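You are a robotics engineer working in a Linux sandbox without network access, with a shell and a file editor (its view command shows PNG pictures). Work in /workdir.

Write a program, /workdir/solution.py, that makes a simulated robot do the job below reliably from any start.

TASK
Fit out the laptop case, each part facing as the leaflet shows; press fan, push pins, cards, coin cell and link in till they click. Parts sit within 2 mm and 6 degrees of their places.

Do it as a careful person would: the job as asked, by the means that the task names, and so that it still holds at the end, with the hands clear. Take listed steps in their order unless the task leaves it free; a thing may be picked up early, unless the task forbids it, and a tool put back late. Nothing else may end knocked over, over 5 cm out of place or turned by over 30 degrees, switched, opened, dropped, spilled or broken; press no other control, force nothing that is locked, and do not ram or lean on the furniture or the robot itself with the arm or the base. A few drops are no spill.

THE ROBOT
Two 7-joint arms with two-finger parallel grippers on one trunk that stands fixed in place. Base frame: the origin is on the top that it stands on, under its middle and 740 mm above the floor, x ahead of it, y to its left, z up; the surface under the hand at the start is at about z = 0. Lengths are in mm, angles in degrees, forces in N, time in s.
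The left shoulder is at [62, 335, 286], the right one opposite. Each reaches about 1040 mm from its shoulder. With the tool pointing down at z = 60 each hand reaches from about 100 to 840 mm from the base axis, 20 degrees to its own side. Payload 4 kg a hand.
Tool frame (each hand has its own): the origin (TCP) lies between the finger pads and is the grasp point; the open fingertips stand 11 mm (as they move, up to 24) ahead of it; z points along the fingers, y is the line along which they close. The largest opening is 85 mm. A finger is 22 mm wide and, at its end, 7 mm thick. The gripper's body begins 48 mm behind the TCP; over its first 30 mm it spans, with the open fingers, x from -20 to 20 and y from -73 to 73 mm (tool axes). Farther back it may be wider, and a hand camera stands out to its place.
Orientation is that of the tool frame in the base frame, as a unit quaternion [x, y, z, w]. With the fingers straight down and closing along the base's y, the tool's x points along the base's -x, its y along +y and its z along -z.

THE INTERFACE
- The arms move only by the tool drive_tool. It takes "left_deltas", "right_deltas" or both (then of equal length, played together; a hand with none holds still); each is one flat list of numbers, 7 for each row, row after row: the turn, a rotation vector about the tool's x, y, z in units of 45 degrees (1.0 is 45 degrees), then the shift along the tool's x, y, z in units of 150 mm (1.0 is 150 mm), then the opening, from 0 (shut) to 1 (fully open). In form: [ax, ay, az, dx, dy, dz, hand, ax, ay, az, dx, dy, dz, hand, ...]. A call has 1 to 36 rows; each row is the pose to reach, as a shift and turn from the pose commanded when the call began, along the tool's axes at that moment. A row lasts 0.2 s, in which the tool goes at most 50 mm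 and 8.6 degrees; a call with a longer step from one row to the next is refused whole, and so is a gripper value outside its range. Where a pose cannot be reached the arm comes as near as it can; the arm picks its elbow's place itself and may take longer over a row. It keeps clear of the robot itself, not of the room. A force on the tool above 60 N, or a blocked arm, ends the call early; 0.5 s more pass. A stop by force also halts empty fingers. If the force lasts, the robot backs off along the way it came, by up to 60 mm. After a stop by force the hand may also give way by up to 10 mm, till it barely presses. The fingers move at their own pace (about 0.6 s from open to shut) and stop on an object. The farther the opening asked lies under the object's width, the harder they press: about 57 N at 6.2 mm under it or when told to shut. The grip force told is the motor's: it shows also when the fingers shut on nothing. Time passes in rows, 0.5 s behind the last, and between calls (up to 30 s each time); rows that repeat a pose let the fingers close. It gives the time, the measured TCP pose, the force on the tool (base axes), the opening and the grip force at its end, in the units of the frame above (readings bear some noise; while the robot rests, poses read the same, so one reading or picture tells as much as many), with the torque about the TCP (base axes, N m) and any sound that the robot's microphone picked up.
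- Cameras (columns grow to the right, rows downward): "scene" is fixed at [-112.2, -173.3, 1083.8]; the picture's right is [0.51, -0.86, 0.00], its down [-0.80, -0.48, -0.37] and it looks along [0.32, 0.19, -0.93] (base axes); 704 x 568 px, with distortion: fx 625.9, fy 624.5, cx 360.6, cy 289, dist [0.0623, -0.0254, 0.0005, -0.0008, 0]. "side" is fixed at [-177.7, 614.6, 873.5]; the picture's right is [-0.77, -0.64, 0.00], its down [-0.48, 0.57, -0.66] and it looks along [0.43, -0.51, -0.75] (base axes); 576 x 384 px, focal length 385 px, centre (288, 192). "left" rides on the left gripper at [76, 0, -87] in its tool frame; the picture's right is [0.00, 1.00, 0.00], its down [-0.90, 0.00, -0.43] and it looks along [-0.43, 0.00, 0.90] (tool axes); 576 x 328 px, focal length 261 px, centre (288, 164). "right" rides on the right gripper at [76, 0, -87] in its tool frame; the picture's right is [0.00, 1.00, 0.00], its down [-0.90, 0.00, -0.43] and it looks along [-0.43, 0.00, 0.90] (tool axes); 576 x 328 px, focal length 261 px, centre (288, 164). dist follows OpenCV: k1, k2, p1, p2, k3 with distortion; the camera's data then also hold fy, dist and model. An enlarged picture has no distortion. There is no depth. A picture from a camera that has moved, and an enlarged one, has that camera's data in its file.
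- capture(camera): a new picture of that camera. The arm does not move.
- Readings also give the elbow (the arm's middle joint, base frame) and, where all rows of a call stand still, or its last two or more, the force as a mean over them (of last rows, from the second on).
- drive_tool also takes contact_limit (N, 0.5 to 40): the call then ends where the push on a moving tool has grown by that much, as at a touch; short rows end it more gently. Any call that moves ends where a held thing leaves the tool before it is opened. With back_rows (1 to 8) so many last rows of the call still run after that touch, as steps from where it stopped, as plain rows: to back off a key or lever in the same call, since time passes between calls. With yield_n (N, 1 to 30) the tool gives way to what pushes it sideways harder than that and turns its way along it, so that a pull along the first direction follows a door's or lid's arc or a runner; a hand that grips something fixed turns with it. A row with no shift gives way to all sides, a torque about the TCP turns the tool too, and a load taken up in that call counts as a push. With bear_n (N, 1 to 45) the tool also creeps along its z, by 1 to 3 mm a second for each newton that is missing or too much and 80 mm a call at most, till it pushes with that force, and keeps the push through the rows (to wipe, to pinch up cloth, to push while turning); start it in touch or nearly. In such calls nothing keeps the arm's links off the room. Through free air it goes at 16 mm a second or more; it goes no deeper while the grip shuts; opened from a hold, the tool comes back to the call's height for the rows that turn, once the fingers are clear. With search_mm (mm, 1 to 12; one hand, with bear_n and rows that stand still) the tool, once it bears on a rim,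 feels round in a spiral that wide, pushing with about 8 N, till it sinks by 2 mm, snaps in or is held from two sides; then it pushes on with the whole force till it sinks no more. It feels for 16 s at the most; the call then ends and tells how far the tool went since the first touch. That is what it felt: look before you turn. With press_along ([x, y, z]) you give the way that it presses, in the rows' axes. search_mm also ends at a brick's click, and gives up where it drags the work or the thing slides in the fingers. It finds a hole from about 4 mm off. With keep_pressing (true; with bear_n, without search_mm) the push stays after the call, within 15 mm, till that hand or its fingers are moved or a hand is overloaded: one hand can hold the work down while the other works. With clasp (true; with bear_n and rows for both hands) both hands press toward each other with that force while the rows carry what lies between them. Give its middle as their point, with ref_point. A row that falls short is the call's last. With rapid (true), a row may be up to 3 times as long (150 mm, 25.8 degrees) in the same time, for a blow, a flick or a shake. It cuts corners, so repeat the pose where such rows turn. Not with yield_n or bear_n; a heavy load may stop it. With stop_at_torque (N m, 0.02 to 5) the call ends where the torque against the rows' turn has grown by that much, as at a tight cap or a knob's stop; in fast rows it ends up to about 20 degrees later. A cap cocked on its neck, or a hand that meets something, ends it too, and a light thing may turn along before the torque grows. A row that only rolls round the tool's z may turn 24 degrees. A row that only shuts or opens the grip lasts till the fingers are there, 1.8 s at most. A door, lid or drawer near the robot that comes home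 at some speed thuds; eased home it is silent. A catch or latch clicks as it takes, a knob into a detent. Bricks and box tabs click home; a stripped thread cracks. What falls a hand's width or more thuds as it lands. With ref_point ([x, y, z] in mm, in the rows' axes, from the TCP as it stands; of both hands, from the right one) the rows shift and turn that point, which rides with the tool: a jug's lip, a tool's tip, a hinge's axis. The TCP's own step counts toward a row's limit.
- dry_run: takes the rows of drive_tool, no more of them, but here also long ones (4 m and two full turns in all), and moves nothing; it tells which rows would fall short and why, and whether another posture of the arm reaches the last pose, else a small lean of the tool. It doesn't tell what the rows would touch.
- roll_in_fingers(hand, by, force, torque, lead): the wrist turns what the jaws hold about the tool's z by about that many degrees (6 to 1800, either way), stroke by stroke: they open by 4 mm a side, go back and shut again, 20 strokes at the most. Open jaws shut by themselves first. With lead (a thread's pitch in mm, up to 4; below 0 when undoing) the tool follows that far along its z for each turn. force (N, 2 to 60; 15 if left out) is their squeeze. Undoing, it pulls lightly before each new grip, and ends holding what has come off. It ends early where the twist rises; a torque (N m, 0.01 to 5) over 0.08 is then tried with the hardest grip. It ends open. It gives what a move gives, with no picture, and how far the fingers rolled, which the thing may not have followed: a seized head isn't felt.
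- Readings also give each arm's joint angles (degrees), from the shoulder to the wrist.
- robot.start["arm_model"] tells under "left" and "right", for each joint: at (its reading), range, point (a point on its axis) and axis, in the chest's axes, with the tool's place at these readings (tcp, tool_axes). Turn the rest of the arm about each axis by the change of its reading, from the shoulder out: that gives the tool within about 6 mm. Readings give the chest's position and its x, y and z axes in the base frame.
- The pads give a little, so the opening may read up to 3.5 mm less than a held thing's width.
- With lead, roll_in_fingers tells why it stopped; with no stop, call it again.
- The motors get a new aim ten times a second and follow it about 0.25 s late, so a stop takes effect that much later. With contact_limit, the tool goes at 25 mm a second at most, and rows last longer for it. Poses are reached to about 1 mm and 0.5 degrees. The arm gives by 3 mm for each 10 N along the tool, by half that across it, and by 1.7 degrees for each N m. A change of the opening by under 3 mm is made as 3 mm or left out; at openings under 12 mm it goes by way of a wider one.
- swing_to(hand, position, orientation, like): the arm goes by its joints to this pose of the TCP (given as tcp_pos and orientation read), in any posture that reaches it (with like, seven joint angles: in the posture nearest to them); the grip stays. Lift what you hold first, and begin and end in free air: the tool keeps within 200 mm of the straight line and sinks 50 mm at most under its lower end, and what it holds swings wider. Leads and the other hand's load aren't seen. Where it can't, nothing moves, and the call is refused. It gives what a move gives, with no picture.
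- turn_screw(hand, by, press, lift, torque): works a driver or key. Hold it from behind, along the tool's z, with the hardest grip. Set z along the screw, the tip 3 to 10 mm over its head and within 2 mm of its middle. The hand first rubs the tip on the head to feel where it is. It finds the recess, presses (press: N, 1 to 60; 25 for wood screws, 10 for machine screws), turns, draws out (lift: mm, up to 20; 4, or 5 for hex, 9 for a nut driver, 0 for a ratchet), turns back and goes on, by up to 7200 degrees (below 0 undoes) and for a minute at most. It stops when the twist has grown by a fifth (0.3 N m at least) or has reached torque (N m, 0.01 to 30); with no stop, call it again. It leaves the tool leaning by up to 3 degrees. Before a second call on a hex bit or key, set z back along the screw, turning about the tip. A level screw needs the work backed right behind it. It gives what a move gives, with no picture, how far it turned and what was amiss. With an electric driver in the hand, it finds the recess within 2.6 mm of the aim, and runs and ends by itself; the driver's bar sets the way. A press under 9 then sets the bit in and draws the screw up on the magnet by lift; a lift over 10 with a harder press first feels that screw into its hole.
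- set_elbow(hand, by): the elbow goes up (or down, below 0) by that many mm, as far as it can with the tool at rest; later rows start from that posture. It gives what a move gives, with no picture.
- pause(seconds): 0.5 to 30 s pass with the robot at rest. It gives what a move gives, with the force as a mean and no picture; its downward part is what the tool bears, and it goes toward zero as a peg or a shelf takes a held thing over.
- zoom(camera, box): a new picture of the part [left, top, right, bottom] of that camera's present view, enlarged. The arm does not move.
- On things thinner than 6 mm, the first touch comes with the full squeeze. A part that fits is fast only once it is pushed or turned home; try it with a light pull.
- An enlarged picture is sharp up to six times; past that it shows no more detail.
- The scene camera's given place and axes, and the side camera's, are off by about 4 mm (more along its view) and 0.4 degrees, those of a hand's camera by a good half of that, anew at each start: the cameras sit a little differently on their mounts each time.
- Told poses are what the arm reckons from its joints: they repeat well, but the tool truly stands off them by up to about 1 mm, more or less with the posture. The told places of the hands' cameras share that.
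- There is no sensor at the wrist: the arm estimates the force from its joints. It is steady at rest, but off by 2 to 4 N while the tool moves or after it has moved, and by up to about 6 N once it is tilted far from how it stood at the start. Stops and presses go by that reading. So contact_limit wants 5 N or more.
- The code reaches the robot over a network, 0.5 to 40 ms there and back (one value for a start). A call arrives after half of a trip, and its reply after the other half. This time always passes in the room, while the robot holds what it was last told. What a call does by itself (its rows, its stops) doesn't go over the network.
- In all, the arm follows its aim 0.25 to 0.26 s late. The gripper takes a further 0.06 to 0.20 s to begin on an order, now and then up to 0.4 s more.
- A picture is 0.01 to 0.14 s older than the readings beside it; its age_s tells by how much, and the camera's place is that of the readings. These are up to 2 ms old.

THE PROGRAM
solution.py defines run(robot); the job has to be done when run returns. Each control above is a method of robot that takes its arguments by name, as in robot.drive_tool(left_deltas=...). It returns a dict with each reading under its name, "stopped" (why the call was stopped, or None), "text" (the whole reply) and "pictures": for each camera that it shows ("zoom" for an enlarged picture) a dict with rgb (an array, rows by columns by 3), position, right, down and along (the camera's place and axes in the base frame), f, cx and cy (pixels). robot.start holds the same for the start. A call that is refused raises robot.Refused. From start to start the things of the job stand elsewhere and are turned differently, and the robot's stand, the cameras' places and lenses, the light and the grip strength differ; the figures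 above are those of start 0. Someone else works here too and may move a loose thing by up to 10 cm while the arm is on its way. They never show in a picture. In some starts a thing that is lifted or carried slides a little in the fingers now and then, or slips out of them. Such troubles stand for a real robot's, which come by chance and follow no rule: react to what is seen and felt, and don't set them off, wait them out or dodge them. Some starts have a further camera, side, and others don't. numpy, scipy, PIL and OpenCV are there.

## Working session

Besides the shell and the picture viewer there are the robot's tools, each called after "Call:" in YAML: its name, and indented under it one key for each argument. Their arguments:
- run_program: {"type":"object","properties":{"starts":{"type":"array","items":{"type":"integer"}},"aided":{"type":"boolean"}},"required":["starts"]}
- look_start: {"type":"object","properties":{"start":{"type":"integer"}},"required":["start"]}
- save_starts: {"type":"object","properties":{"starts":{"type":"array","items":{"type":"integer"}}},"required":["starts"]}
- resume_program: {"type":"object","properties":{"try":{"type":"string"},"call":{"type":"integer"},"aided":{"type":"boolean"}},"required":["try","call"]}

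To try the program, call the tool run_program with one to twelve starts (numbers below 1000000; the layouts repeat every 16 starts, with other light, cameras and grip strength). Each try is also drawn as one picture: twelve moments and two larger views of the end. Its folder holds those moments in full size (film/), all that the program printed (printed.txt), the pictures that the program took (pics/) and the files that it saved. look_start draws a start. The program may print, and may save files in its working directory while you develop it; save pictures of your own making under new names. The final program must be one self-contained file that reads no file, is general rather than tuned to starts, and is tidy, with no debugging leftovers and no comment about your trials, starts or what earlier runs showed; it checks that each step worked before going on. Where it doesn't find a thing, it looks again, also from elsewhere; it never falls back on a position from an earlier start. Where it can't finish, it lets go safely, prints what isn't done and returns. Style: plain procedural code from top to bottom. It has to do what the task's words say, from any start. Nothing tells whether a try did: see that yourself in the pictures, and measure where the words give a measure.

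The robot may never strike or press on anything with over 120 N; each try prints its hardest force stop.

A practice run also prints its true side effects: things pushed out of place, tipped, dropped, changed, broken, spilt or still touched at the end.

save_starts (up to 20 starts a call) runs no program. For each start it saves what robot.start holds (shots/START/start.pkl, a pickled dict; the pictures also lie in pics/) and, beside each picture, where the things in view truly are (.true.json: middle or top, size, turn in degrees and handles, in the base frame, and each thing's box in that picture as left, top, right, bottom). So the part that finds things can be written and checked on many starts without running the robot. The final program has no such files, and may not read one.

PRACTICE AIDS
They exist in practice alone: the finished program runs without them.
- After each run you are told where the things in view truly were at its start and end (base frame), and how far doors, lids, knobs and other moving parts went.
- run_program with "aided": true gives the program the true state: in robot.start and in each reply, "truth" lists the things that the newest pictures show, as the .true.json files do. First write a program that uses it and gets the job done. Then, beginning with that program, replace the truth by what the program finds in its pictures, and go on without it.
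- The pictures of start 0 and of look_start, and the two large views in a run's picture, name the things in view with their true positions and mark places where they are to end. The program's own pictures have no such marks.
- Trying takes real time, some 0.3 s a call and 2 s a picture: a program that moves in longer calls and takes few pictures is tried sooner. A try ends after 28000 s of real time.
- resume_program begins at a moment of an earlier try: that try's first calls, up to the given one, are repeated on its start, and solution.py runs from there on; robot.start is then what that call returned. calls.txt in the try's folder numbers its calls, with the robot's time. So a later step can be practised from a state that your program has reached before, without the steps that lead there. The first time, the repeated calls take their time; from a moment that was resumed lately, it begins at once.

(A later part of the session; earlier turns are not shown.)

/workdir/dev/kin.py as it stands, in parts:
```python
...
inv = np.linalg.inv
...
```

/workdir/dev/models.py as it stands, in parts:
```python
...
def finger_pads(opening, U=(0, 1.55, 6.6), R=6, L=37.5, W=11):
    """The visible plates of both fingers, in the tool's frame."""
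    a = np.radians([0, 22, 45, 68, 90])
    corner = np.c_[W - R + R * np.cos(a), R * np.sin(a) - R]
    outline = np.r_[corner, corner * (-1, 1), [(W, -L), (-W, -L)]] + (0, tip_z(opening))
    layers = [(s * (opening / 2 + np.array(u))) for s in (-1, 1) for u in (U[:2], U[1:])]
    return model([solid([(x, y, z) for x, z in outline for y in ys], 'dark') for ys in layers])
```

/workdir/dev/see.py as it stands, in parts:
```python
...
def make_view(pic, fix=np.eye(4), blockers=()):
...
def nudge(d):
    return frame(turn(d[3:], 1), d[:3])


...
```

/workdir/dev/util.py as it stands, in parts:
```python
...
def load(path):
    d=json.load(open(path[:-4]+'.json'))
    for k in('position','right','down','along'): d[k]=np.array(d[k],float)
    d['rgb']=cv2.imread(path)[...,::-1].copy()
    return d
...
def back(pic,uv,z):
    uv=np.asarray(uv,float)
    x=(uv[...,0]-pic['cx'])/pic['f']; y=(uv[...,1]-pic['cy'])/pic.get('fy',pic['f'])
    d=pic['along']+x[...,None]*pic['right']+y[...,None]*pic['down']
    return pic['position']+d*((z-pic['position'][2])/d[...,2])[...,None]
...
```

```bash
cd /workdir; cat dev/shapes.py dev/see.py dev/models.py dev/mk.py dev/util.py
```

```text
def solid(points, colour, crisp=True):
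    """A convex body: its planes and its edges. Only a crisp body shows edges inside its outline."""
    points = np.asarray(points, float)
    hull = ConvexHull(points)
    planes, face = np.unique(hull.equations.round(4) + 0.0, axis=0, return_inverse=True)
    edges = []
    for i, (corners, neighbours) in enumerate(zip(hull.simplices, hull.neighbors)):
        for k, j in enumerate(neighbours):
            if i < j and face[i] != face[j]:
                one, other = planes[face[i], :3], planes[face[j], :3]
                edges.append([*points[np.delete(corners, k)].ravel(), *one, *other, crisp and one @ other < 0.75])
    return dict(points=points, planes=planes, edges=np.array(edges), colour=colour)


def oblong(x, y, w, d):
    return np.array([(-w, -d), (w, -d), (w, d), (-w, d)]) / 2 + (x, y)


def circle(x, y, r, n=28):
    a = np.arange(n) * 2 * np.pi / n
    return np.c_[np.cos(a), np.sin(a)] * r * (1 + 3.3 / n ** 2) + (x, y)


def level(outline, z):
    return np.c_[outline, np.full(len(outline), z)]


def prism(outline, z0, z1, colour):
    return solid(np.r_[level(outline, z0), level(outline, z1)], colour)


def box(x, y, w, d, z0, z1, colour, bevel=0.0):
    if not bevel:
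        return prism(oblong(x, y, w, d), z0, z1, colour)
    b = bevel
    rings = [(w - 2 * b, d - 2 * b, z0), (w - 2 * b, d - 2 * b, z1)]
    rings += [(w - u, d - v, z) for u, v in ((0, 2 * b), (2 * b, 0)) for z in (z0 + b, z1 - b)]
    return solid(np.vstack([level(oblong(x, y, u, v), z) for u, v, z in rings]), colour, False)


def mark(outline, z, colour):
    """A print or the rim of a hole on a level face."""
    points, body = level(outline, z), prism(outline, z - 0.2, z + 0.01, colour)
    up = np.tile((0, 0, 1, 0, 0, 1, 1), (len(points), 1))
    return dict(body, edges=np.c_[points, np.roll(points, 1, 0), up])


def lug(x, y, facing, length, z0, z1, colour):
    """A chamfered guide whose inner face is at (x, y) and looks along the given angle."""
    side = [(0, z0), (-2, z0), (-2, z1), (-1.2, z1), (0, z1 - 1.6)]
    return solid(np.array([(u, v, z) for u, z in side for v in (-length / 2, length / 2)]) @ rz(facing).T + (x, y, 0), colour)


def corner_lugs(x, y, w, d, play, inset, length, z0, z1, colour):
    out = []
    for u in (-1, 1):
        for v in (-1, 1):
            out.append(lug(x + u * (w / 2 + play), y + v * (d / 2 - inset), 90 + 90 * u, length, z0, z1, colour))
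            out.append(lug(x + u * (w / 2 - inset), y + v * (d / 2 + play), -90 * v, length, z0, z1, colour))
    return out


def peg(x, y, z0, z1):
    return solid(np.r_[level(circle(x, y, 1.6, 12), z0), level(circle(x, y, 1.6, 12), z1 - 2), level(circle(x, y, 0.6, 12), z1)], 'dark', False)


def model(solids):
    return dict(solids=solids, points=np.vstack([s['points'] for s in solids]), planes=np.vstack([s['planes'] for s in solids]),
                first=np.cumsum([0] + [len(s['planes']) for s in solids[:-1]]), edges=np.vstack([s['edges'] for s in solids]),
                owner=np.concatenate([[k] * len(s['edges']) for k, s in enumerate(solids)]).astype(int))


def crossings(shape, points, eye):
    """For each point and each body: where the line from the point (0) to the eye (1) enters and leaves it."""
    planes = shape['planes'].astype(np.float32)
    at_point = np.float32(points) @ planes[:, :3].T + planes[:, 3] + 0.06
    slope = np.float32(eye - points) @ planes[:, :3].T
    t = -at_point / np.where(np.abs(slope) < 1e-6, 1e-6, slope)
    enter = np.maximum.reduceat(np.where(slope < -1e-6, t, 0), shape['first'], axis=1).clip(0)
    leave = np.minimum.reduceat(np.where(slope < -1e-6, 1, t), shape['first'], axis=1)
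    return enter, leave


def hidden(shape, T, points, eye):
    back = inv(T)
    enter, leave = crossings(shape, apply(back, points), apply(back, eye))
    return (enter < leave).any(1)
def project(view, P):
    c = (P - view['T'][:3, 3]) @ view['T'][:3, :3]
    return c[..., :2] / np.maximum(c[..., 2:], 1) * view['f'] + view['c']


def inside(view, uv, margin=3):
    h, w = view['rgb'].shape[:2]
    return (uv[..., 0] > margin) & (uv[..., 0] < w - 1 - margin) & (uv[..., 1] > margin) & (uv[..., 1] < h - 1 - margin)


def make_view(pic, fix=np.eye(4), blockers=()):
    axes = Rot.from_matrix(np.c_[pic['right'], pic['down'], pic['along']]).as_matrix()
    rgb = np.float32(pic['rgb'])
    smooth = cv2.GaussianBlur(rgb, (0, 0), 0.8)
    grain = 1.5 * np.median(np.abs(smooth[::3, 2:] - smooth[::3, :-2])) / 2
    return dict(T=frame(axes, pic['position']) @ fix, f=pic['f'], c=np.array([pic['cx'], pic['cy']]) - 0.5,
                rgb=smooth, grain=max(grain, 0.3), blockers=list(blockers))


def edge_points(shape, T, eye, spacing):
    """Points on the edges of a shape that face the eye, with the edges' directions, in the shape's frame."""
    e = shape['edges']
    to_eye = apply(inv(T), eye) - e[:, :3]
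    one, other = (e[:, 6:9] * to_eye).sum(1) > 0, (e[:, 9:12] * to_eye).sum(1) > 0
    shown = np.flatnonzero((one != other) | (one & other & (e[:, 12] > 0)))
    along = e[shown, 3:6] - e[shown, :3]
    ray = to_eye[shown] / np.linalg.norm(to_eye[shown], axis=1)[:, None]
    length = np.linalg.norm(np.cross(along, ray), axis=1) + 1e-9
    ends = np.cumsum(length)
    at = np.arange(spacing / 2, ends[-1], spacing)
    k = np.searchsorted(ends, at)
    points = e[shown[k], 3:6] - along[k] * ((ends[k] - at) / length[k])[:, None]
    return points, along[k] / np.linalg.norm(along[k], axis=1)[:, None], shape['owner'][shown[k]]


def seen_points(shape, T, view, most=500):
    eye = view['T'][:3, 3]
    spacing = max(np.linalg.norm(apply(T, shape['points'].mean(0)) - eye), 100) / view['f'] * 4
    points, along, owner = edge_points(shape, T, eye, spacing)
    keep = np.flatnonzero(inside(view, project(view, apply(T, points)), 6))
    keep = keep[np.linspace(0, len(keep) - 1, min(len(keep), int(1.5 * most))).astype(int)]
    for other, pose in [(shape, T)] + view['blockers']:
        keep = keep[~hidden(other, pose, apply(T, points[keep]), eye)] if len(keep) else keep
    return points[keep], along[keep], owner[keep]


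def find_edges(view, P, along, reach):
    """Looks across each projected edge for the likeliest step in colour: normals, offsets in pixels and weights."""
    uv = project(view, P)
    tangent = project(view, P + 0.1 * along) - uv
    tangent /= np.linalg.norm(tangent, axis=1)[:, None] + 1e-9
    normal = tangent[:, ::-1] * (1, -1)
    t = np.arange(-np.ceil(2.5 * reach) - 2, np.ceil(2.5 * reach) + 2.1, 0.5)
    profile = 0
    for side in (-2, 0, 2):
        at = np.float32(uv[:, None] + t[:, None] * normal[:, None] + side * tangent[:, None])
        profile = profile + cv2.remap(view['rgb'], at[..., 0], at[..., 1], cv2.INTER_LINEAR, borderMode=cv2.BORDER_REPLICATE) / 3
    step = np.linalg.norm(profile[:, 4:] - profile[:, :-4], axis=2) / (2 * 1.73)
    mid, t = step[:, 1:-1], t[3:-3]
    strength = mid ** 2 / (mid ** 2 + (3 * view['grain'] + 0.5) ** 2) * (mid / (mid + 10)) ** 0.3
    peak = (mid >= step[:, :-2]) & (mid > step[:, 2:])
    k = (peak * strength * np.exp(-0.5 * (t / reach) ** 2)).argmax(1)
    rows = np.arange(len(k))
    a, b, c = step[rows, k], step[rows, k + 1], step[rows, k + 2]
    offset = t[k] + 0.25 * np.clip((c - a) / np.maximum(2 * b - a - c, 1e-6), -1, 1)
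    return normal, offset, (peak * strength)[rows, k] * inside(view, uv)


def pixel_rates(view, P, normal):
    """How far each point's picture moves along its normal for a shift of the point by 1 mm along x, y and z."""
    R = view['T'][:3, :3]
    c = (P - view['T'][:3, 3]) @ R
    return (np.c_[normal, -(normal * c[:, :2]).sum(1) / c[:, 2]] * view['f'] / c[:, 2:]) @ R.T


def gap(A, B):
    """The shift (mm) and turn (degrees) that lead from pose A to pose B, in A's axes."""
    D = inv(A) @ B
    return np.r_[D[:3, 3], rotvec(D[:3, :3])]


def nudge(d):
    return frame(turn(d[3:], 1), d[:3])


def fit(shape, T, views, spread, reach=1.5, prior=None, most=500):
    """Refines a shape's pose until its edges lie on the pictures' edges.

    spread: how far it may stray from the prior (3 shifts, 3 turns); reach: the first search width in mm.
    Gives the pose and the share of its edges that each picture bears out."""
    prior = T if prior is None else prior
    stiffness = 1 / np.asarray(spread, float) ** 2
    for n, width in enumerate(np.r_[reach, reach, np.geomspace(reach, 0.15, 6), 0.15]):
        if n in (0, 3, 6):
            samples = [seen_points(shape, T, view, most) for view in views]
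        H, g, shares = np.diag(stiffness), stiffness * gap(T, prior), []
        for view, (points, along, _) in zip(views, samples):
            if len(points) < 12:
                shares.append(0.0)
                continue
            P = apply(T, points)
            scale = view['f'] / np.linalg.norm(P.mean(0) - view['T'][:3, 3])
            pixels = max(width * scale, 1.0)
            normal, offset, weight = find_edges(view, P, along @ T[:3, :3].T, pixels)
            shares.append(float(np.mean(np.minimum(weight / 0.5, 1) * (np.abs(offset) < max(1.0, 0.3 * scale)))))
            rate = pixel_rates(view, P, normal) @ T[:3, :3]
            J = np.c_[rate, np.radians(np.cross(points, rate))]
            weight = weight / (1 + (offset / pixels) ** 2) ** 2 / max(1.0, 0.15 * scale, pixels / 3) ** 2
            H, g = H + J.T @ (J * weight[:, None]), g + J.T @ (weight * offset)
        T = T @ nudge(np.linalg.solve(H, g))
    return T, shares


def tip_z(opening):
    """How far the fingertips stand ahead of the TCP."""
    return np.sqrt(57.49 ** 2 - (opening / 2 - 5.7) ** 2) - 33.0
FLOOR, BOARD = 11.0, 13.5


def case_solids():
    s = [box(0, 36, 176, 126, FLOOR, BOARD, 'dark')]
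    for y in (75, 29):
        s += [box(18, y, 65.8, 27.8, BOARD, 15.3, 'dark'), box(18, y + 17.25, 55.7, 3.5, BOARD, 15.8, 'white')]
        s += corner_lugs(18, y, 68, 30, 0.25, 3, 5.1, BOARD, 18.1, 'white')
    s += [box(8, -11, 77.8, 19.8, BOARD, 15.3, 'dark'), box(50.45, -11, 4, 10, BOARD, 15.8, 'white')]
    s += corner_lugs(8, -11, 80, 22, 0.25, 3, 5.1, BOARD, 18.1, 'white')
    s += [prism(circle(-62, -5, 9.5), BOARD, 15.5, 'white')]
    s += [lug(-62 + 7.25 * u, -5 + 7.25 * v, np.degrees(np.arctan2(-v, -u)), 5, BOARD, 17.8, 'white') for u in (-1, 1) for v in (-1, 1)]
    s += [box(-58, 61, 23.9, 23.9, BOARD, 16.85, 'green'), mark(oblong(-58, 61, 12.1, 10.1), 16.95, 'metal')]
    for v in (-1, 1):
        s += [prism(circle(-58, 61 + 23 * v, 5.05), BOARD, 17, 'gold'), mark(circle(-58, 61 + 23 * v, 2.3), 17, 'dark')]
        s += [lug(-58, 61 + 30.35 * v, -90 * v, 10.1, BOARD, 20.05, 'white')]
        s += [lug(-58 + 16.35 * u, 61 + 25 * v, 90 + 90 * u, 6.1, BOARD, 20.05, 'white') for u in (-1, 1)]
    s += [box(81.5, 9, 12, 12, 14.7, 16.5, 'white'), lug(73.7, 9, 0, 8.1, 14.7, 19.3, 'white')]
    s += [lug(79.5, 9 + 7.3 * v, -90 * v, 6.1, 14.7, 19.3, 'white') for v in (-1, 1)]
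    s += [box(125, y, 39.7, d, FLOOR, 12.7, 'grey') for y, d in ((65, 7.7), (25, 19.6), (-7, 7.7))]
    s += [peg(110, y, FLOOR, 19.1) for y in (65, -7)]
    s += corner_lugs(-124.05, 19, 52, 52, 0.4, 4.5, 8, FLOOR, 16, 'grey')
    s += [lug(-140.05, 61 + 8.5 * v, -90 * v, 8, FLOOR, 16, 'grey') for v in (-1, 1)]
    s += corner_lugs(0, -65, 84, 40, 0.35, 3.5, 6, FLOOR, 13.45, 'grey')
    for u in (-1, 1):
        s += [peg(u * x, y, FLOOR, 18.7) for x, y in ((135, 88.5), (109, 88.5), (134, -37), (134, -93))]
        s += [box(72 * u, -65, 11.7, 39.7, FLOOR, 14.3, 'grey'), lug(98.5 * u, -81, 90 + 90 * u, 14, FLOOR, 19, 'grey')]
        s += [lug(84 * u, -65 + 27.5 * v, -90 * v, 14, FLOOR, 19, 'grey') for v in (-1, 1)]
        s += [box(158 * u, 0, 4, 210, FLOOR - 1, 20, 'dark', 0.6), box(0, 106 * u, 320, 4, FLOOR - 1, 20, 'dark', 0.6)]
        for v in (-1, 1):
            s += [box(165.3 * u, 95 * v, 6.55, 26.1, 8, 15.05, 'white'), box(146.5 * u, 113.8 * v, 26.1, 6.55, 8, 15.05, 'white')]
    return s + [box(0, 0, 348, 240, 0, 8, 'orange')]


CASE = model(case_solids())


def finger_pads(opening, U=(0, 1.55, 6.6), R=6, L=37.5, W=11):
    """The visible plates of both fingers, in the tool's frame."""
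    a = np.radians([0, 22, 45, 68, 90])
    corner = np.c_[W - R + R * np.cos(a), R * np.sin(a) - R]
    outline = np.r_[corner, corner * (-1, 1), [(W, -L), (-W, -L)]] + (0, tip_z(opening))
    layers = [(s * (opening / 2 + np.array(u))) for s in (-1, 1) for u in (U[:2], U[1:])]
    return model([solid([(x, y, z) for x, z in outline for y in ys], 'dark') for ys in layers])
import numpy as np, cv2, pickle, glob, json, time
from scipy.spatial import ConvexHull
np.set_printoptions(precision=2,suppress=True,linewidth=160)
for _f in ('kin','shapes','see','models'):
    exec(open(f'/workdir/dev/{_f}.py').read())
from util import show, sheet
def draw(view,items,scale=1,gain=1.0):
    im=cv2.resize(np.clip(view['rgb']*gain,0,255).astype(np.uint8),None,fx=scale,fy=scale,interpolation=cv2.INTER_CUBIC)
    for shape,T in items:
        p,a,o=seen_points(shape,T,view,2000)
        if len(p)==0: continue
        P=apply(T,p); n,off,w=find_edges(view,P,a@T[:3,:3].T,1.5)
        for (u,v),f,ww in zip((project(view,P)+.5)*scale-.5,off,w):
            im[int(round(v)),int(round(u))]=(0,255,0) if abs(f)<1 and ww>.25 else (255,0,255)
    return im
def ortho(view,T,w,d,k):
    X,Y=np.meshgrid(np.arange(-w/2,w/2,k),np.arange(d/2,-d/2,-k))
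    uv=np.float32(project(view,apply(T,np.dstack([X,Y,0*X]))))
    return cv2.remap(view['rgb'],uv[...,0],uv[...,1],cv2.INTER_LINEAR)
def refine(shape,poses,views,groups,reach=(1,.6,.4,.3,.2,.15,.15),pose_sig=(3,3,3,1,1,1),view_sig=.15,box_sig=.5,lock=None):
    """fit each solid's bounding box, the poses (views grouped by pose index) and small view shifts"""
    ns=len(shape['solids']); lo=np.array([s['points'].min(0) for s in shape['solids']]); hi=np.array([s['points'].max(0) for s in shape['solids']])
    N=6*ns+6*len(poses)+3*len(views); x=np.zeros(N)
    W=np.r_[np.full(6*ns,1/box_sig**2),np.tile(1/np.array(pose_sig,float)**2,len(poses)),np.full(3*len(views),1/view_sig**2)]
    sam=[seen_points(shape,poses[g],v,900) for v,g in zip(views,groups)]
    for it,r in enumerate(np.r_[reach[0],reach[0],reach]):
        Wi=W.copy()
        if it<2: Wi[:6*ns]=1e6
        H=np.diag(Wi); G=-Wi*x
        for i,(v,g,(p,a,o)) in enumerate(zip(views,groups,sam)):
            if len(p)<10: continue
            b=x[:6*ns].reshape(-1,6); fr=np.clip((p-lo[o])/(hi[o]-lo[o]),0,1); pp=p+b[o,:3]*(1-fr)+b[o,3:]*fr
            k0=6*ns+6*g; k1=6*ns+6*len(poses)+3*i
            T=shift(*x[k1:k1+3])@poses[g]@nudge(x[k0:k0+6]); P=apply(T,pp)
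            px=max(1,r*v['f']/np.linalg.norm(P.mean(0)-v['T'][:3,3]))
            n,off,w=find_edges(v,P,a@T[:3,:3].T,px); rw=pixel_rates(v,P,n); rate=rw@T[:3,:3]
            J=np.zeros((len(p),N)); rows=np.arange(len(p))
            for c in range(3): J[rows,6*o+c]=rate[:,c]*(1-fr[:,c]); J[rows,6*o+3+c]=rate[:,c]*fr[:,c]
            J[:,k0:k0+6]=np.c_[rate,np.radians(np.cross(pp,rate))]; J[:,k1:k1+3]=rw
            w=w/(1+(off/px)**2)**2
            H+=J.T@(J*w[:,None]); G+=J.T@(w*off)
        x+=np.linalg.solve(H,G)
    b=x[:6*ns].reshape(-1,6); l=lo+b[:,:3]; h=hi+b[:,3:]; sd=np.sqrt(np.diag(np.linalg.inv(H[:6*ns,:6*ns]))).reshape(-1,6)
    for k in range(ns):
        q=lambda c:'?' if sd[k,c]>.15 else ''
        print(f"{k:2d} {shape['solids'][k]['colour']:6s} c {(l[k,0]+h[k,0])/2:7.2f} {(l[k,1]+h[k,1])/2:7.2f}  size {h[k,0]-l[k,0]:6.2f} {h[k,1]-l[k,1]:6.2f}  z {l[k,2]:5.2f}{q(2)} {h[k,2]:5.2f}{q(5)}   was {(lo[k,0]+hi[k,0])/2:.1f} {(lo[k,1]+hi[k,1])/2:.1f} | {hi[k,0]-lo[k,0]:.1f} {hi[k,1]-lo[k,1]:.1f} | {lo[k,2]:.1f} {hi[k,2]:.1f}")
    return [poses[g]@nudge(x[6*ns+6*g:6*ns+6*g+6]) for g in range(len(poses))]
import numpy as np, cv2, json, glob, pickle, os
from scipy.spatial.transform import Rotation as Rot
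def load(path):
    d=json.load(open(path[:-4]+'.json'))
    for k in('position','right','down','along'): d[k]=np.array(d[k],float)
    d['rgb']=cv2.imread(path)[...,::-1].copy()
    return d
def proj(pic,P):
    d=np.asarray(P,float)-pic['position']
    z=d@pic['along']; x=d@pic['right']/z; y=d@pic['down']/z
    if 'dist' in pic:
        k1,k2,p1,p2,k3=pic['dist']; r2=x*x+y*y; s=1+k1*r2+k2*r2**2+k3*r2**3
        x,y=x*s+2*p1*x*y+p2*(r2+2*x*x), y*s+p1*(r2+2*y*y)+2*p2*x*y
    return np.stack([pic['cx']+pic['f']*x,pic['cy']+pic.get('fy',pic['f'])*y],-1)
def back(pic,uv,z):
    uv=np.asarray(uv,float)
    x=(uv[...,0]-pic['cx'])/pic['f']; y=(uv[...,1]-pic['cy'])/pic.get('fy',pic['f'])
    d=pic['along']+x[...,None]*pic['right']+y[...,None]*pic['down']
    return pic['position']+d*((z-pic['position'][2])/d[...,2])[...,None]
def show(path,rgb): cv2.imwrite(path,np.ascontiguousarray(rgb[...,::-1]))
def sheet(ims,cols):
    h=max(i.shape[0] for i in ims); w=max(i.shape[1] for i in ims)
    rows=(len(ims)+cols-1)//cols; out=np.zeros((rows*h,cols*w,3),np.uint8)
    for k,i in enumerate(ims): out[k//cols*h:k//cols*h+i.shape[0],k%cols*w:k%cols*w+i.shape[1]]=i
    return out
```

View /workdir/start0/pics/000_scene.png

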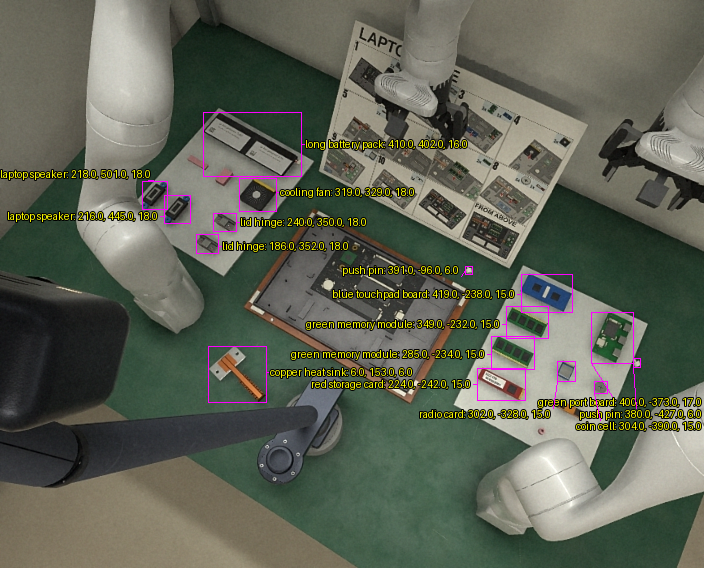

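```bash
cd /workdir; cat dev/e4.py dev/e5.py dev/ba.py; ls runs/006_start5 runs/006_start1 runs/007_start0; ls pics | head -50
```

```text
def goto(h,T):
    q=posture(h,T)
    if slack(h,q)<2: return False
    r=move(h,T)
    if np.abs(tool(h)-T).max()>3: print('short',r['text'][-300:]); return False
    return True
def park(h):
    s=1 if h=='left' else -1
    swing(h,down((250,s*640,330),180))
def run(robot):
    init(robot)
    log=[]
    tr=robot.start['truth']
    print(type(tr), str(tr)[:300])
    tr={(t['name'],tuple(t['centre'])):t for t in (tr if isinstance(tr,list) else tr['things'])}
    st=round(robot.start['left_tcp_pos'][0])
    def rec(tag,h,P,k):
        log.append(dict(tag=tag,hand=h,pic=zat(h,P,k) if k>1 else cap(h),tool=tool(h),q=joints(h),open=S['now'][h+'_opening']))
    if st==455:
        C=np.array([239,40,10.])
        park('left'); h='right'
        swing(h,down((300,0,300),180))
        for yaw,tilt,dist in ((180,0,190),(90,0,190),(270,0,190),(0,0,190),(180,15,200)):
            goto(h,down((300,0,250),yaw))
            for i,dy in enumerate((120,40,-40,-120)):
                for dx in ((-70,0,70) if i%2 else (70,0,-70)):
                    P=C+[dx,dy,0]
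                    T=aimpose(P,dist,yaw,tilt,0)
                    if T[0,3]>360 or not goto(h,T): print('skip',yaw,dx,dy); continue
                    rec(('case',yaw,tilt,dx,dy),h,P,3 if yaw%180==0 else 2.6)
    else:
        h='right' if st==536 else 'left'
        park('left' if h=='right' else 'right')
        swing(h,down((300,0,300),180))
        things=[t for t in tr.values() if (t['centre'][1]>-100)==(h=='right') and h=='right' or h=='left' and t['centre'][1]<100]
        if h=='left': things+=[dict(name='link',centre=[240,-160,16],size=[44,14,6]),dict(name='holder',centre=[185,-150,10],size=[60,14,6])]
        for yaw,tilt in ((180,0),(90,0),(270,0),(0,0),(180,20)):
            goto(h,down((300,0,250),yaw))
            for t in things:
                L=max(t['size'])
                for e in ([0] if L<150 else [-70,0,70]):
                    P=np.array(t['centre'])+[0,e,0]
                    T=aimpose(P,175,yaw,tilt,0)
                    if tilt and P[0]>370: continue
                    if not goto(h,T): print('skip',yaw,t['name']); continue
                    k=np.clip(min(576,328*1.3 if yaw%180 else 576)/(261/175*(min(L,100)+22)),1.5,6)
                    rec((t['name'],yaw,tilt,tuple(P)),h,P,k)
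        goto(h,down((300,0,250),180))
        P=np.array([200,100,6.]) if h=='right' else np.array([270,-150,6.])
        goto(h,down(P+[0,0,60]))
        for g in (1,.8,.5,.3,.15,0):
            play(h,[tool(h)]*5,g)
            rec(('fingers',g),h,P,1)
            o=S['now'][h+'_opening']
            for s in (-1,1): rec(('finger',g,s),h,apply(tool(h),(0,s*o/2,5)),4)
    pickle.dump(log,open('log.pkl','wb'))
def goto(h,T):
    q=posture(h,T)
    if slack(h,q)<2: return False
    r=move(h,T)
    if np.abs(tool(h)-T).max()>3: print('short',r['text'][-300:]); return False
    return True
def run(robot):
    init(robot)
    log=[]
    def rec(tag,h,P,k):
        log.append(dict(tag=tag,hand=h,pic=zat(h,P,k) if k>1 else cap(h),tool=tool(h),q=joints(h),open=S['now'][h+'_opening']))
    W=lambda X,Y,z:np.array([234.5+Y,49.9-X,z])
    swing('left',down((350,500,350),180)); h='right'
    swing(h,down((300,0,300),180))
    for yaw in (0,90):
        goto(h,down((300,0,200),yaw))
        for X,Y in ((-135,88),(-134,-37),(-146,44),(-58,36),(-15,45),(-62,-5),(48,-11),(82,9),(110,-7),(-41,-45),(-85,-38),(-100,-85)):
            P=W(X,Y,14)
            T=aimpose(P,150,yaw,-30,5)
            if T[2,3]<60 or not goto(h,T): print('skip',yaw,X,Y,T[2,3]); continue
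            rec(('side',yaw,X,Y),h,P,6)
            rec(('wide',yaw,X,Y),h,P,2)
    goto(h,down((300,-300,150),180))
    rec(('fingers',1),h,P,1)
    for s in (-1,1): rec(('finger',1,s),h,apply(tool(h),(0,s*44,-8)),2.5)
    pickle.dump(log,open('log.pkl','wb'))
import sys; sys.path.insert(0,'/workdir/dev')
from util import *
from scipy.optimize import least_squares
from scipy.sparse import lil_matrix
np.set_printoptions(precision=3,suppress=True,linewidth=150)
L=pickle.load(open('runs/006_start0/log.pkl','rb'))
sift=cv2.SIFT_create(contrastThreshold=0.02)
F=[]
for l in L:
    p=l['pic']; p['cx']-=.5; p['cy']-=.5
    k,d=sift.detectAndCompute(cv2.cvtColor(p['rgb'],cv2.COLOR_RGB2GRAY),None)
    uv=np.array([q.pt for q in k])-0.25; F.append((uv,d,back(p,uv,13)))
M=[]
for i in range(len(L)):
    for j in range(i):
        D=np.linalg.norm(F[i][2][:,None]-F[j][2][None],axis=-1)
        if (D<9).sum()<30: continue
        E=np.linalg.norm(F[i][1][:,None]-F[j][1][None],axis=-1); E[D>9]=1e4
        b=E.argmin(1); s=np.sort(E,1); ok=(s[:,0]<200)&(s[:,0]<.7*s[:,1])&(E.argmin(0)[b]==np.arange(len(b)))
        a=np.where(ok)[0]
        if len(a)>60: a=np.random.choice(a,60,replace=False)
        for x in a: M.append((i,j,*F[i][0][x],*F[j][0][b[x]]))
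M=np.array(M); print(len(M)); I=M[:,0].astype(int); J=M[:,1].astype(int)
C0=np.array([l['pic']['position'] for l in L]); R0=np.array([np.c_[l['pic']['right'],l['pic']['down'],l['pic']['along']] for l in L])
K=np.array([[l['pic']['f'],l['pic']['cx'],l['pic']['cy']] for l in L])
def cams(x):
    v=x[6:].reshape(-1,6)
    C=C0+R0@x[:3]+v[:,:3]; R=Rot.from_rotvec(v[:,3:],degrees=True).as_matrix()@R0@Rot.from_rotvec(x[3:6],degrees=True).as_matrix()
    return C,R
def rays(R,I,uv):
    d=np.c_[(uv-K[I,1:])/K[I,:1],np.ones(len(I))]; d=np.einsum('nij,nj->ni',R[I],d); return d/np.linalg.norm(d,axis=1)[:,None]
def tri(x):
    C,R=cams(x); a=rays(R,I,M[:,2:4]); b=rays(R,J,M[:,4:6]); n=np.cross(a,b); nn=np.linalg.norm(n,axis=1)
    t=(np.cross(C[J]-C[I],b)*n).sum(1)/nn**2
    return ((C[J]-C[I])*n).sum(1)/nn, C[I]+a*t[:,None]
def res(x):
    v=x[6:].reshape(-1,6); e=tri(x)[0]/.06
    e=np.sign(e)*np.sqrt(np.log1p(e*e))
    return np.r_[e*.5,(v/[sig,sig,sig,sig/6,sig/6,sig/6]).ravel(),x[:6]/[3,3,3,.4,.4,.4]]
x=np.zeros(6+6*len(L)); sig=.15
r=least_squares(lambda h:tri(np.r_[h,x[6:]])[0],x[:6],loss='soft_l1',f_scale=.3); x[:6]=r.x; print(x[:6],np.median(abs(tri(x)[0])))

e,P=tri(x)
x=np.r_[x,13.6]
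def pl(x):
    C,R=cams(x[:-1]); a=rays(R,I,M[:,2:4]); b=rays(R,J,M[:,4:6]); z=x[-1]
    return ((C[I]+a*((z-C[I,2])/a[:,2])[:,None])-(C[J]+b*((z-C[J,2])/b[:,2])[:,None]))[:,:2]
ok=np.linalg.norm(pl(x),axis=1)<1.5; M=M[ok]; I=I[ok]; J=J[ok]; print(ok.sum())
W=np.r_[1/np.array([3,3,3,.4,.4,.4]),np.tile(1/np.array([.2,.2,.2,.03,.03,.03]),len(L)),1e-3]
for it,c in enumerate((1,.5,.3,.2,.1,.1,.08,.08)):
    r=pl(x); w=np.repeat(1/(1+(r**2).sum(1)/c**2)**2,2)/.1**2; Jm=np.zeros((r.size,len(x)))
    for k in range(len(x)):
        d=x.copy(); d[k]+=1e-4; Jm[:,k]=(pl(d)-r).ravel()/1e-4
    x=x-np.linalg.solve(Jm.T@(Jm*w[:,None])+np.diag(W**2),Jm.T@(w*r.ravel())+W**2*np.r_[x[:-1],0])
    print(x[:6],x[-1],np.median(np.linalg.norm(r,axis=1)))
x=x[:-1]
e,P=tri(x); print(x[:6],np.median(abs(e)),x[6:].reshape(-1,6).std(0))
h,b=np.histogram(P[abs(e)<.1,2],np.arange(-2,22,.25)); print([(float(q),int(w)) for q,w in zip(b,h) if w>25])
C,R=cams(x)
for l,c,r in zip(L,C,R): l['pic'].update(position=c,right=r[:,0],down=r[:,1],along=r[:,2])
pickle.dump(L,open('dev/case_ba.pkl','wb'))
runs/006_start1:
calls.txt
film
film.png
log.pkl
pics
printed.txt
solution.py

runs/006_start5:
calls.txt
film
film.png
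log.pkl
pics
printed.txt
solution.py

runs/007_start0:
calls.txt
film
film.png
log.pkl
pics
printed.txt
solution.py
```

```bash
cd /workdir; cat > dev/parts0.py <<'E'
import sys; sys.path.insert(0,'/workdir/dev')
from mk import *
for run in ('006_start5','006_start1'):
    L=pickle.load(open(f'runs/{run}/log.pkl','rb'))
    for l in L:
        print(l['hand'],[x if not isinstance(x,tuple) else tuple(round(float(v)) for v in x) for x in l['tag']],round(l['pic']['f']),l['open'])
E
python3 dev/parts0.py | awk 'NR%1==0' | cut -c1-100 | head -170
```

```text
right ['long battery pack', 180, 0, (342, 76, 16)] 828 85.1
right ['long battery pack', 180, 0, (342, 146, 16)] 827 85.1
right ['long battery pack', 180, 0, (342, 216, 16)] 827 85.1
right ['laptop speaker', 180, 0, (149, 244, 18)] 1121 85.1
right ['lid hinge', 180, 0, (172, 93, 18)] 1568 85.1
right ['laptop speaker', 180, 0, (148, 188, 18)] 1122 85.1
right ['lid hinge', 180, 0, (118, 95, 18)] 1568 85.1
right ['copper heat sink', 180, 0, (256, 193, 16)] 827 85.1
right ['cooling fan', 180, 0, (252, 73, 18)] 1363 85.1
right ['long battery pack', 90, 0, (342, 76, 16)] 612 85.1
right ['long battery pack', 90, 0, (342, 146, 16)] 612 85.1
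right ['long battery pack', 90, 0, (342, 216, 16)] 613 85.1
right ['laptop speaker', 90, 0, (149, 244, 18)] 830 85.1
right ['lid hinge', 90, 0, (172, 93, 18)] 1204 85.1
right ['laptop speaker', 90, 0, (148, 188, 18)] 830 85.1
right ['lid hinge', 90, 0, (118, 95, 18)] 1206 85.1
right ['copper heat sink', 90, 0, (256, 193, 16)] 613 85.1
right ['cooling fan', 90, 0, (252, 73, 18)] 1010 85.1
right ['long battery pack', 270, 0, (342, 76, 16)] 613 85.1
right ['long battery pack', 270, 0, (342, 146, 16)] 612 85.1
right ['long battery pack', 270, 0, (342, 216, 16)] 612 85.1
right ['lid hinge', 270, 0, (172, 93, 18)] 1204 85.1
right ['laptop speaker', 270, 0, (148, 188, 18)] 830 85.1
right ['lid hinge', 270, 0, (118, 95, 18)] 1204 85.1
right ['copper heat sink', 270, 0, (256, 193, 16)] 612 85.1
right ['cooling fan', 270, 0, (252, 73, 18)] 1010 85.1
right ['long battery pack', 0, 0, (342, 76, 16)] 828 85.1
right ['long battery pack', 0, 0, (342, 146, 16)] 828 85.1
right ['long battery pack', 0, 0, (342, 216, 16)] 827 85.1
right ['lid hinge', 0, 0, (172, 93, 18)] 1567 85.1
right ['laptop speaker', 0, 0, (148, 188, 18)] 1121 85.1
right ['lid hinge', 0, 0, (118, 95, 18)] 1567 85.1
right ['copper heat sink', 0, 0, (256, 193, 16)] 827 85.1
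right ['cooling fan', 0, 0, (252, 73, 18)] 1364 85.1
right ['long battery pack', 180, 20, (342, 76, 16)] 827 85.1
right ['long battery pack', 180, 20, (342, 146, 16)] 827 85.1
right ['long battery pack', 180, 20, (342, 216, 16)] 827 85.1
right ['lid hinge', 180, 20, (172, 93, 18)] 1567 85.1
right ['laptop speaker', 180, 20, (148, 188, 18)] 1121 85.1
right ['lid hinge', 180, 20, (118, 95, 18)] 1567 85.1
right ['copper heat sink', 180, 20, (256, 193, 16)] 827 85.1
right ['cooling fan', 180, 20, (252, 73, 18)] 1364 85.1
right ['fingers', 1] 261 85.1
right ['finger', 1, -1] 1046 85.1
right ['finger', 1, 1] 1046 85.1
right ['fingers', 0.8] 261 68.0
right ['finger', 0.8, -1] 1046 68.0
right ['finger', 0.8, 1] 1046 68.0
right ['fingers', 0.5] 261 41.9
right ['finger', 0.5, -1] 1046 41.9
right ['finger', 0.5, 1] 1046 41.9
right ['fingers', 0.3] 261 25.3
right ['finger', 0.3, -1] 1046 25.3
right ['finger', 0.3, 1] 1046 25.3
right ['fingers', 0.15] 261 13.1
right ['finger', 0.15, -1] 1046 13.1
right ['finger', 0.15, 1] 1046 13.1
right ['fingers', 0] 261 0.0
right ['finger', 0, -1] 1046 0.0
right ['finger', 0, 1] 1046 0.0
left ['blue touchpad board', 180, 0, (432, -53, 15)] 952 85.2
left ['green port board', 180, 0, (408, -187, 17)] 952 85.2
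left ['push pin', 180, 0, (437, -259, 6)] 1567 85.2
left ['green memory module', 180, 0, (363, -44, 15)] 1121 85.2
left ['green memory module', 180, 0, (299, -44, 15)] 1121 85.2
left ['red storage card', 180, 0, (237, -49, 15)] 989 85.2
left ['coin cell', 180, 0, (312, -200, 15)] 1567 85.2
left ['radio card', 180, 0, (312, -138, 15)] 1567 85.2
left ['link', 180, 0, (240, -160, 16)] 1530 85.2
left ['holder', 180, 0, (185, -150, 10)] 1232 85.2
left ['blue touchpad board', 90, 0, (432, -53, 15)] 705 85.2
left ['green port board', 90, 0, (408, -187, 17)] 705 85.2
left ['push pin', 90, 0, (437, -259, 6)] 1568 85.2
left ['green memory module', 90, 0, (363, -44, 15)] 830 85.2
left ['green memory module', 90, 0, (299, -44, 15)] 830 85.2
left ['red storage card', 90, 0, (237, -49, 15)] 733 85.2
left ['coin cell', 90, 0, (312, -200, 15)] 1567 85.2
left ['radio card', 90, 0, (312, -138, 15)] 1438 85.2
left ['link', 90, 0, (240, -160, 16)] 1133 85.2
left ['holder', 90, 0, (185, -150, 10)] 911 85.2
left ['blue touchpad board', 270, 0, (432, -53, 15)] 705 85.2
left ['green port board', 270, 0, (408, -187, 17)] 705 85.2
left ['push pin', 270, 0, (437, -259, 6)] 1567 85.2
left ['green memory module', 270, 0, (363, -44, 15)] 830 85.2
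left ['green memory module', 270, 0, (299, -44, 15)] 830 85.2
left ['red storage card', 270, 0, (237, -49, 15)] 733 85.2
left ['coin cell', 270, 0, (312, -200, 15)] 1568 85.2
left ['radio card', 270, 0, (312, -138, 15)] 1436 85.2
left ['link', 270, 0, (240, -160, 16)] 1133 85.2
left ['holder', 270, 0, (185, -150, 10)] 911 85.2
left ['blue touchpad board', 0, 0, (432, -53, 15)] 952 85.2
left ['green port board', 0, 0, (408, -187, 17)] 953 85.2
left ['push pin', 0, 0, (437, -259, 6)] 1567 85.2
left ['green memory module', 0, 0, (363, -44, 15)] 1122 85.2
left ['green memory module', 0, 0, (299, -44, 15)] 1121 85.2
left ['red storage card', 0, 0, (237, -49, 15)] 990 85.2
left ['coin cell', 0, 0, (312, -200, 15)] 1568 85.2
left ['radio card', 0, 0, (312, -138, 15)] 1567 85.2
left ['link', 0, 0, (240, -160, 16)] 1530 85.2
left ['holder', 0, 0, (185, -150, 10)] 1231 85.2
left ['green memory module', 180, 20, (363, -44, 15)] 1121 85.2
left ['green memory module', 180, 20, (299, -44, 15)] 1121 85.2
left ['red storage card', 180, 20, (237, -49, 15)] 990 85.2
left ['coin cell', 180, 20, (312, -200, 15)] 1568 85.2
left ['radio card', 180, 20, (312, -138, 15)] 1567 85.2
left ['link', 180, 20, (240, -160, 16)] 1528 85.2
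left ['holder', 180, 20, (185, -150, 10)] 1231 85.2
left ['fingers', 1] 261 85.2
left ['finger', 1, -1] 1046 85.2
left ['finger', 1, 1] 1046 85.2
left ['fingers', 0.8] 261 68.4
left ['finger', 0.8, -1] 1046 68.4
left ['finger', 0.8, 1] 1046 68.4
left ['fingers', 0.5] 261 42.4
left ['finger', 0.5, -1] 1046 42.4
left ['finger', 0.5, 1] 1046 42.4
left ['fingers', 0.3] 261 25.2
left ['finger', 0.3, -1] 1046 25.2
left ['finger', 0.3, 1] 1046 25.2
left ['fingers', 0.15] 261 12.3
left ['finger', 0.15, -1] 1046 12.3
left ['finger', 0.15, 1] 1046 12.3
left ['fingers', 0] 261 0.0
left ['finger', 0, -1] 1046 0.0
left ['finger', 0, 1] 1046 0.0
```

```bash
cd /workdir; cat > dev/ba2.py <<'E'
import sys; sys.path.insert(0,'/workdir/dev')
from mk import *
from util import back
from scipy.optimize import least_squares
for run in ('006_start5','006_start1'):
    LL=pickle.load(open(f'runs/{run}/log.pkl','rb'))
    # finger calibration
    Fs=[]
    for g in (.8,.5,.3):
        ls=[l for l in LL if l['tag'][0]=='finger' and l['tag'][1]==g]
        views=[make_view(l['pic']) for l in ls]; T0=ls[0]['tool']
        T,sh=fit(finger_pads(ls[0]['open']),T0,views,(3,3,3,.4,.4,.4),reach=3)
        print(g,gap(T0,T),np.round(sh,2)); Fs.append(gap(T0,T))
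    L=[l for l in LL if not l['tag'][0].startswith('finger')]
    sift=cv2.SIFT_create(contrastThreshold=0.015)
    F=[]
    for l in L:
        p=dict(l['pic']); p['cx']-=.5; p['cy']-=.5
        k,d=sift.detectAndCompute(cv2.cvtColor(p['rgb'],cv2.COLOR_RGB2GRAY),None)
        uv=np.array([q.pt for q in k]).reshape(-1,2)-0.25; F.append((uv,d,back(p,uv,16)))
    M=[]
    for i in range(len(L)):
        for j in range(i):
            if len(F[i][0])<5 or len(F[j][0])<5: continue
            D=np.linalg.norm(F[i][2][:,None]-F[j][2][None],axis=-1)
            if (D<12).sum()<10: continue
            E=np.linalg.norm(F[i][1][:,None]-F[j][1][None],axis=-1); E[D>12]=1e4
            b=E.argmin(1); s=np.sort(E,1); ok=(s[:,0]<200)&(s[:,0]<.7*s[:,1])&(E.argmin(0)[b]==np.arange(len(b)))
            a=np.where(ok)[0]
            if len(a)>60: a=np.random.choice(a,60,replace=False)
            for x in a: M.append((i,j,*F[i][0][x],*F[j][0][b[x]]))
    M=np.array(M); I=M[:,0].astype(int); J=M[:,1].astype(int)
    V=[make_view(l['pic']) for l in L]
    T0=np.array([v['T'] for v in V]); K=np.array([[v['f'],*v['c']] for v in V])
    def rays(R,I,uv):
        d=np.c_[(uv-K[I,1:])/K[I,:1],np.ones(len(I))]; d=np.einsum('nij,nj->ni',R[I],d); return d/np.linalg.norm(d,axis=1)[:,None]
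    def tri(x):
        T=T0@nudge(x); C,R=T[:,:3,3],T[:,:3,:3]; a=rays(R,I,M[:,2:4]); b=rays(R,J,M[:,4:6]); n=np.cross(a,b); nn=np.linalg.norm(n,axis=1)
        t=(np.cross(C[J]-C[I],b)*n).sum(1)/nn**2
        return ((C[J]-C[I])*n).sum(1)/nn, C[I]+a*t[:,None]
    cam=inv(L[0]['tool'])@V[0]['T']
    fix=inv(cam)@inv(nudge(np.mean(Fs,0)))@cam
    xf=gap(np.eye(4),fix); print('finger fix',xf,np.median(abs(tri(xf)[0])))
    r=least_squares(lambda h:np.r_[tri(h)[0],(h-xf)*[.3,.3,1,1,1,1]],xf,loss='cauchy',f_scale=.15); print(len(M),'BA',r.x,np.median(abs(tri(r.x)[0])))
    e,P=tri(r.x); h,b=np.histogram(P[abs(e)<.1,2],np.arange(5,30,.25)); print([(float(q),int(w)) for q,w in zip(b,h) if w>25])
    pickle.dump((L,r.x,xf),open(f'dev/parts_{run}.pkl','wb'))
E
python3 dev/ba2.py
```

```text
0.8 [ 0.27 -1.42 -1.75  0.24  0.11  0.01] [0.87 0.91]
0.5 [ 0.58 -1.43 -1.91  0.25  0.3   0.02] [0.91 0.94]
0.3 [ 0.01 -1.46 -1.09  0.27  0.63  0.02] [0.93 0.9 ]
finger fix [ 1.04 -1.08  1.74 -0.35  0.24  0.09] 0.8885660082898287
4109 BA [ 2.11  0.94  1.62  0.65 -0.28  0.03] 0.2865191822893578
[(17.25, 28), (17.5, 47), (17.75, 97), (18.0, 69), (18.25, 143), (18.5, 148), (18.75, 56), (19.0, 34)]
0.8 [ 2.35 -0.95 -6.05  0.16  0.06 -0.01] [0.94 0.96]
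0.5 [ 2.35 -0.93 -6.1   0.16  0.22 -0.04] [0.94 0.96]
0.3 [-0.32 -0.34 -2.29  0.54  2.28  0.49] [0.66 0.72]
finger fix [ 0.15 -2.32  5.45 -0.85  0.32 -0.01] 1.3298038184129748
1143 BA [0.39 0.33 7.9  0.29 0.49 0.34] 0.20892718268011692
[(15.5, 59), (15.75, 137), (16.0, 37), (16.25, 29)]
```

```bash
cd /workdir; cat > dev/pv.py <<'E'
import sys; sys.path.insert(0,'/workdir/dev')
from mk import *
def data(name,idx=0):
    out=[]
    for run in ('006_start5','006_start1'):
        L,x,xf=pickle.load(open(f'/workdir/dev/parts_{run}.pkl','rb'))
        for l in L:
            if name in l['tag'][0]: out.append((l['tag'],make_view(l['pic'],nudge(x))))
    return out
def grid(im,w,d,k,step=5):
    im=np.clip(im,0,255).astype(np.uint8).copy()
    for x in np.arange(-(w//2//step)*step,w/2,step):
        u=int(round((x+w/2)/k)); cv2.line(im,(u,0),(u,6 if x%10 else 12),(255,255,0),1)
        if x%10==0: cv2.putText(im,str(int(x)),(u-8,24),0,.35,(255,255,0),1)
    for y in np.arange(-(d//2//step)*step,d/2,step):
        v=int(round((d/2-y)/k)); cv2.line(im,(0,v),(6 if y%10 else 12,v),(255,255,0),1)
        if y%10==0: cv2.putText(im,str(int(y)),(14,v+4),0,.35,(255,255,0),1)
    return im
E
python3 - <<'E'
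import sys; sys.path.insert(0,'/workdir/dev')
from pv import *
for s in (5,1):
    t=json.load(open(glob.glob(f'/workdir/shots/{s}/pics/*scene.true.json')[0]))
    print(str(t)[:200])
    for x in (t if isinstance(t,list) else t['things']): print({k:v for k,v in x.items() if k not in('box',)})
E
```

```text
{'time_s': 0.0, 'things': [{'name': 'blue touchpad board', 'centre': [346.0, -514.0, 15.0], 'size': [84.0, 40.0, 3.0], 'yaw': -91.0, 'tilt': 0, 'foot_top_z': [13.0, 16.0], 'box': [508, 329, 555, 360]}
{'name': 'blue touchpad board', 'centre': [346.0, -514.0, 15.0], 'size': [84.0, 40.0, 3.0], 'yaw': -91.0, 'tilt': 0, 'foot_top_z': [13.0, 16.0]}
{'name': 'long battery pack', 'centre': [342.0, 146.0, 16.0], 'size': [208.0, 54.0, 6.0], 'yaw': -92.0, 'tilt': 0, 'foot_top_z': [13.0, 19.0]}
{'name': 'laptop speaker', 'centre': [149.0, 244.0, 18.0], 'size': [22.0, 68.0, 9.0], 'yaw': -92.0, 'tilt': 0, 'foot_top_z': [13.0, 22.0]}
{'name': 'lid hinge', 'centre': [172.0, 93.0, 18.0], 'size': [40.0, 19.0, 9.0], 'yaw': -92.0, 'tilt': 0, 'foot_top_z': [13.0, 22.0]}
{'name': 'laptop speaker', 'centre': [148.0, 188.0, 18.0], 'size': [22.0, 68.0, 9.0], 'yaw': -92.0, 'tilt': 0, 'foot_top_z': [13.0, 22.0]}
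{'name': 'lid hinge', 'centre': [118.0, 95.0, 18.0], 'size': [40.0, 19.0, 9.0], 'yaw': -92.0, 'tilt': 0, 'foot_top_z': [13.0, 22.0]}
{'name': 'copper heat sink', 'centre': [256.0, 193.0, 16.0], 'size': [108.0, 60.0, 12.0], 'yaw': -92.0, 'tilt': 0, 'foot_top_z': [10.0, 23.0]}
{'name': 'green port board', 'centre': [322.0, -648.0, 17.0], 'size': [44.0, 84.0, 7.0], 'yaw': -91.0, 'tilt': 0, 'foot_top_z': [13.0, 20.0]}
{'name': 'cooling fan', 'centre': [252.0, 73.0, 18.0], 'size': [52.0, 52.0, 9.0], 'yaw': -92.0, 'tilt': 0, 'foot_top_z': [13.0, 22.0]}
{'name': 'push pin', 'centre': [532.0, -433.0, 6.0], 'size': [11.0, 11.0, 14.0], 'yaw': 109.0, 'tilt': 90, 'foot_top_z': [0.0, 11.0]}
{'name': 'push pin', 'centre': [490.0, -386.0, 6.0], 'size': [11.0, 11.0, 14.0], 'yaw': 110.0, 'tilt': 90, 'foot_top_z': [0.0, 11.0]}
{'name': 'green memory module', 'centre': [277.0, -506.0, 15.0], 'size': [68.0, 30.0, 4.0], 'yaw': -91.0, 'tilt': 0, 'foot_top_z': [13.0, 17.0]}
{'name': 'green memory module', 'centre': [213.0, -505.0, 15.0], 'size': [68.0, 30.0, 4.0], 'yaw': 89.0, 'tilt': 0, 'foot_top_z': [13.0, 17.0]}
{'name': 'red storage card', 'centre': [151.0, -510.0, 15.0], 'size': [80.0, 22.0, 4.0], 'yaw': -91.0, 'tilt': 0, 'foot_top_z': [13.0, 17.0]}
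{'name': 'coin cell', 'centre': [225.0, -661.0, 15.0], 'size': [20.0, 20.0, 3.0], 'yaw': -91.0, 'tilt': 0, 'foot_top_z': [13.0, 16.0]}
{'name': 'radio card', 'centre': [226.0, -599.0, 15.0], 'size': [22.0, 30.0, 4.0], 'yaw': -91.0, 'tilt': 0, 'foot_top_z': [13.0, 17.0]}
{'time_s': 0.0, 'things': [{'name': 'blue touchpad board', 'centre': [432.0, -53.0, 15.0], 'size': [84.0, 40.0, 3.0], 'yaw': -90.0, 'tilt': 0, 'foot_top_z': [13.0, 16.0], 'box': [384, 168, 422, 198]},
{'name': 'blue touchpad board', 'centre': [432.0, -53.0, 15.0], 'size': [84.0, 40.0, 3.0], 'yaw': -90.0, 'tilt': 0, 'foot_top_z': [13.0, 16.0]}
{'name': 'long battery pack', 'centre': [345.0, 567.0, 16.0], 'size': [208.0, 54.0, 6.0], 'yaw': -78.0, 'tilt': 0, 'foot_top_z': [13.0, 19.0]}
{'name': 'laptop speaker', 'centre': [134.0, 616.0, 18.0], 'size': [22.0, 68.0, 9.0], 'yaw': -78.0, 'tilt': 0, 'foot_top_z': [13.0, 22.0]}
{'name': 'lid hinge', 'centre': [192.0, 475.0, 18.0], 'size': [40.0, 19.0, 9.0], 'yaw': -78.0, 'tilt': 0, 'foot_top_z': [13.0, 22.0]}
{'name': 'laptop speaker', 'centre': [146.0, 561.0, 18.0], 'size': [22.0, 68.0, 9.0], 'yaw': -78.0, 'tilt': 0, 'foot_top_z': [13.0, 22.0]}
{'name': 'lid hinge', 'centre': [139.0, 464.0, 18.0], 'size': [40.0, 19.0, 9.0], 'yaw': -78.0, 'tilt': 0, 'foot_top_z': [13.0, 22.0]}
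{'name': 'copper heat sink', 'centre': [250.0, 592.0, 16.0], 'size': [108.0, 60.0, 12.0], 'yaw': -78.0, 'tilt': 0, 'foot_top_z': [10.0, 23.0]}
{'name': 'green port board', 'centre': [408.0, -187.0, 17.0], 'size': [44.0, 84.0, 7.0], 'yaw': -90.0, 'tilt': 0, 'foot_top_z': [13.0, 20.0]}
{'name': 'cooling fan', 'centre': [275.0, 474.0, 18.0], 'size': [52.0, 52.0, 9.0], 'yaw': -78.0, 'tilt': 0, 'foot_top_z': [13.0, 22.0]}
{'name': 'push pin', 'centre': [437.0, -259.0, 6.0], 'size': [11.0, 11.0, 14.0], 'yaw': 41.0, 'tilt': 90, 'foot_top_z': [0.0, 11.0]}
{'name': 'push pin', 'centre': [494.0, -294.0, 6.0], 'size': [11.0, 11.0, 14.0], 'yaw': -26.0, 'tilt': 90, 'foot_top_z': [0.0, 11.0]}
{'name': 'green memory module', 'centre': [363.0, -44.0, 15.0], 'size': [68.0, 30.0, 4.0], 'yaw': -90.0, 'tilt': 0, 'foot_top_z': [13.0, 17.0]}
{'name': 'green memory module', 'centre': [299.0, -44.0, 15.0], 'size': [68.0, 30.0, 4.0], 'yaw': 90.0, 'tilt': 0, 'foot_top_z': [13.0, 17.0]}
{'name': 'red storage card', 'centre': [237.0, -49.0, 15.0], 'size': [80.0, 22.0, 4.0], 'yaw': -90.0, 'tilt': 0, 'foot_top_z': [13.0, 17.0]}
{'name': 'coin cell', 'centre': [312.0, -200.0, 15.0], 'size': [20.0, 20.0, 3.0], 'yaw': -90.0, 'tilt': 0, 'foot_top_z': [13.0, 16.0]}
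{'name': 'radio card', 'centre': [312.0, -138.0, 15.0], 'size': [22.0, 30.0, 4.0], 'yaw': -90.0, 'tilt': 0, 'foot_top_z': [13.0, 17.0]}
```

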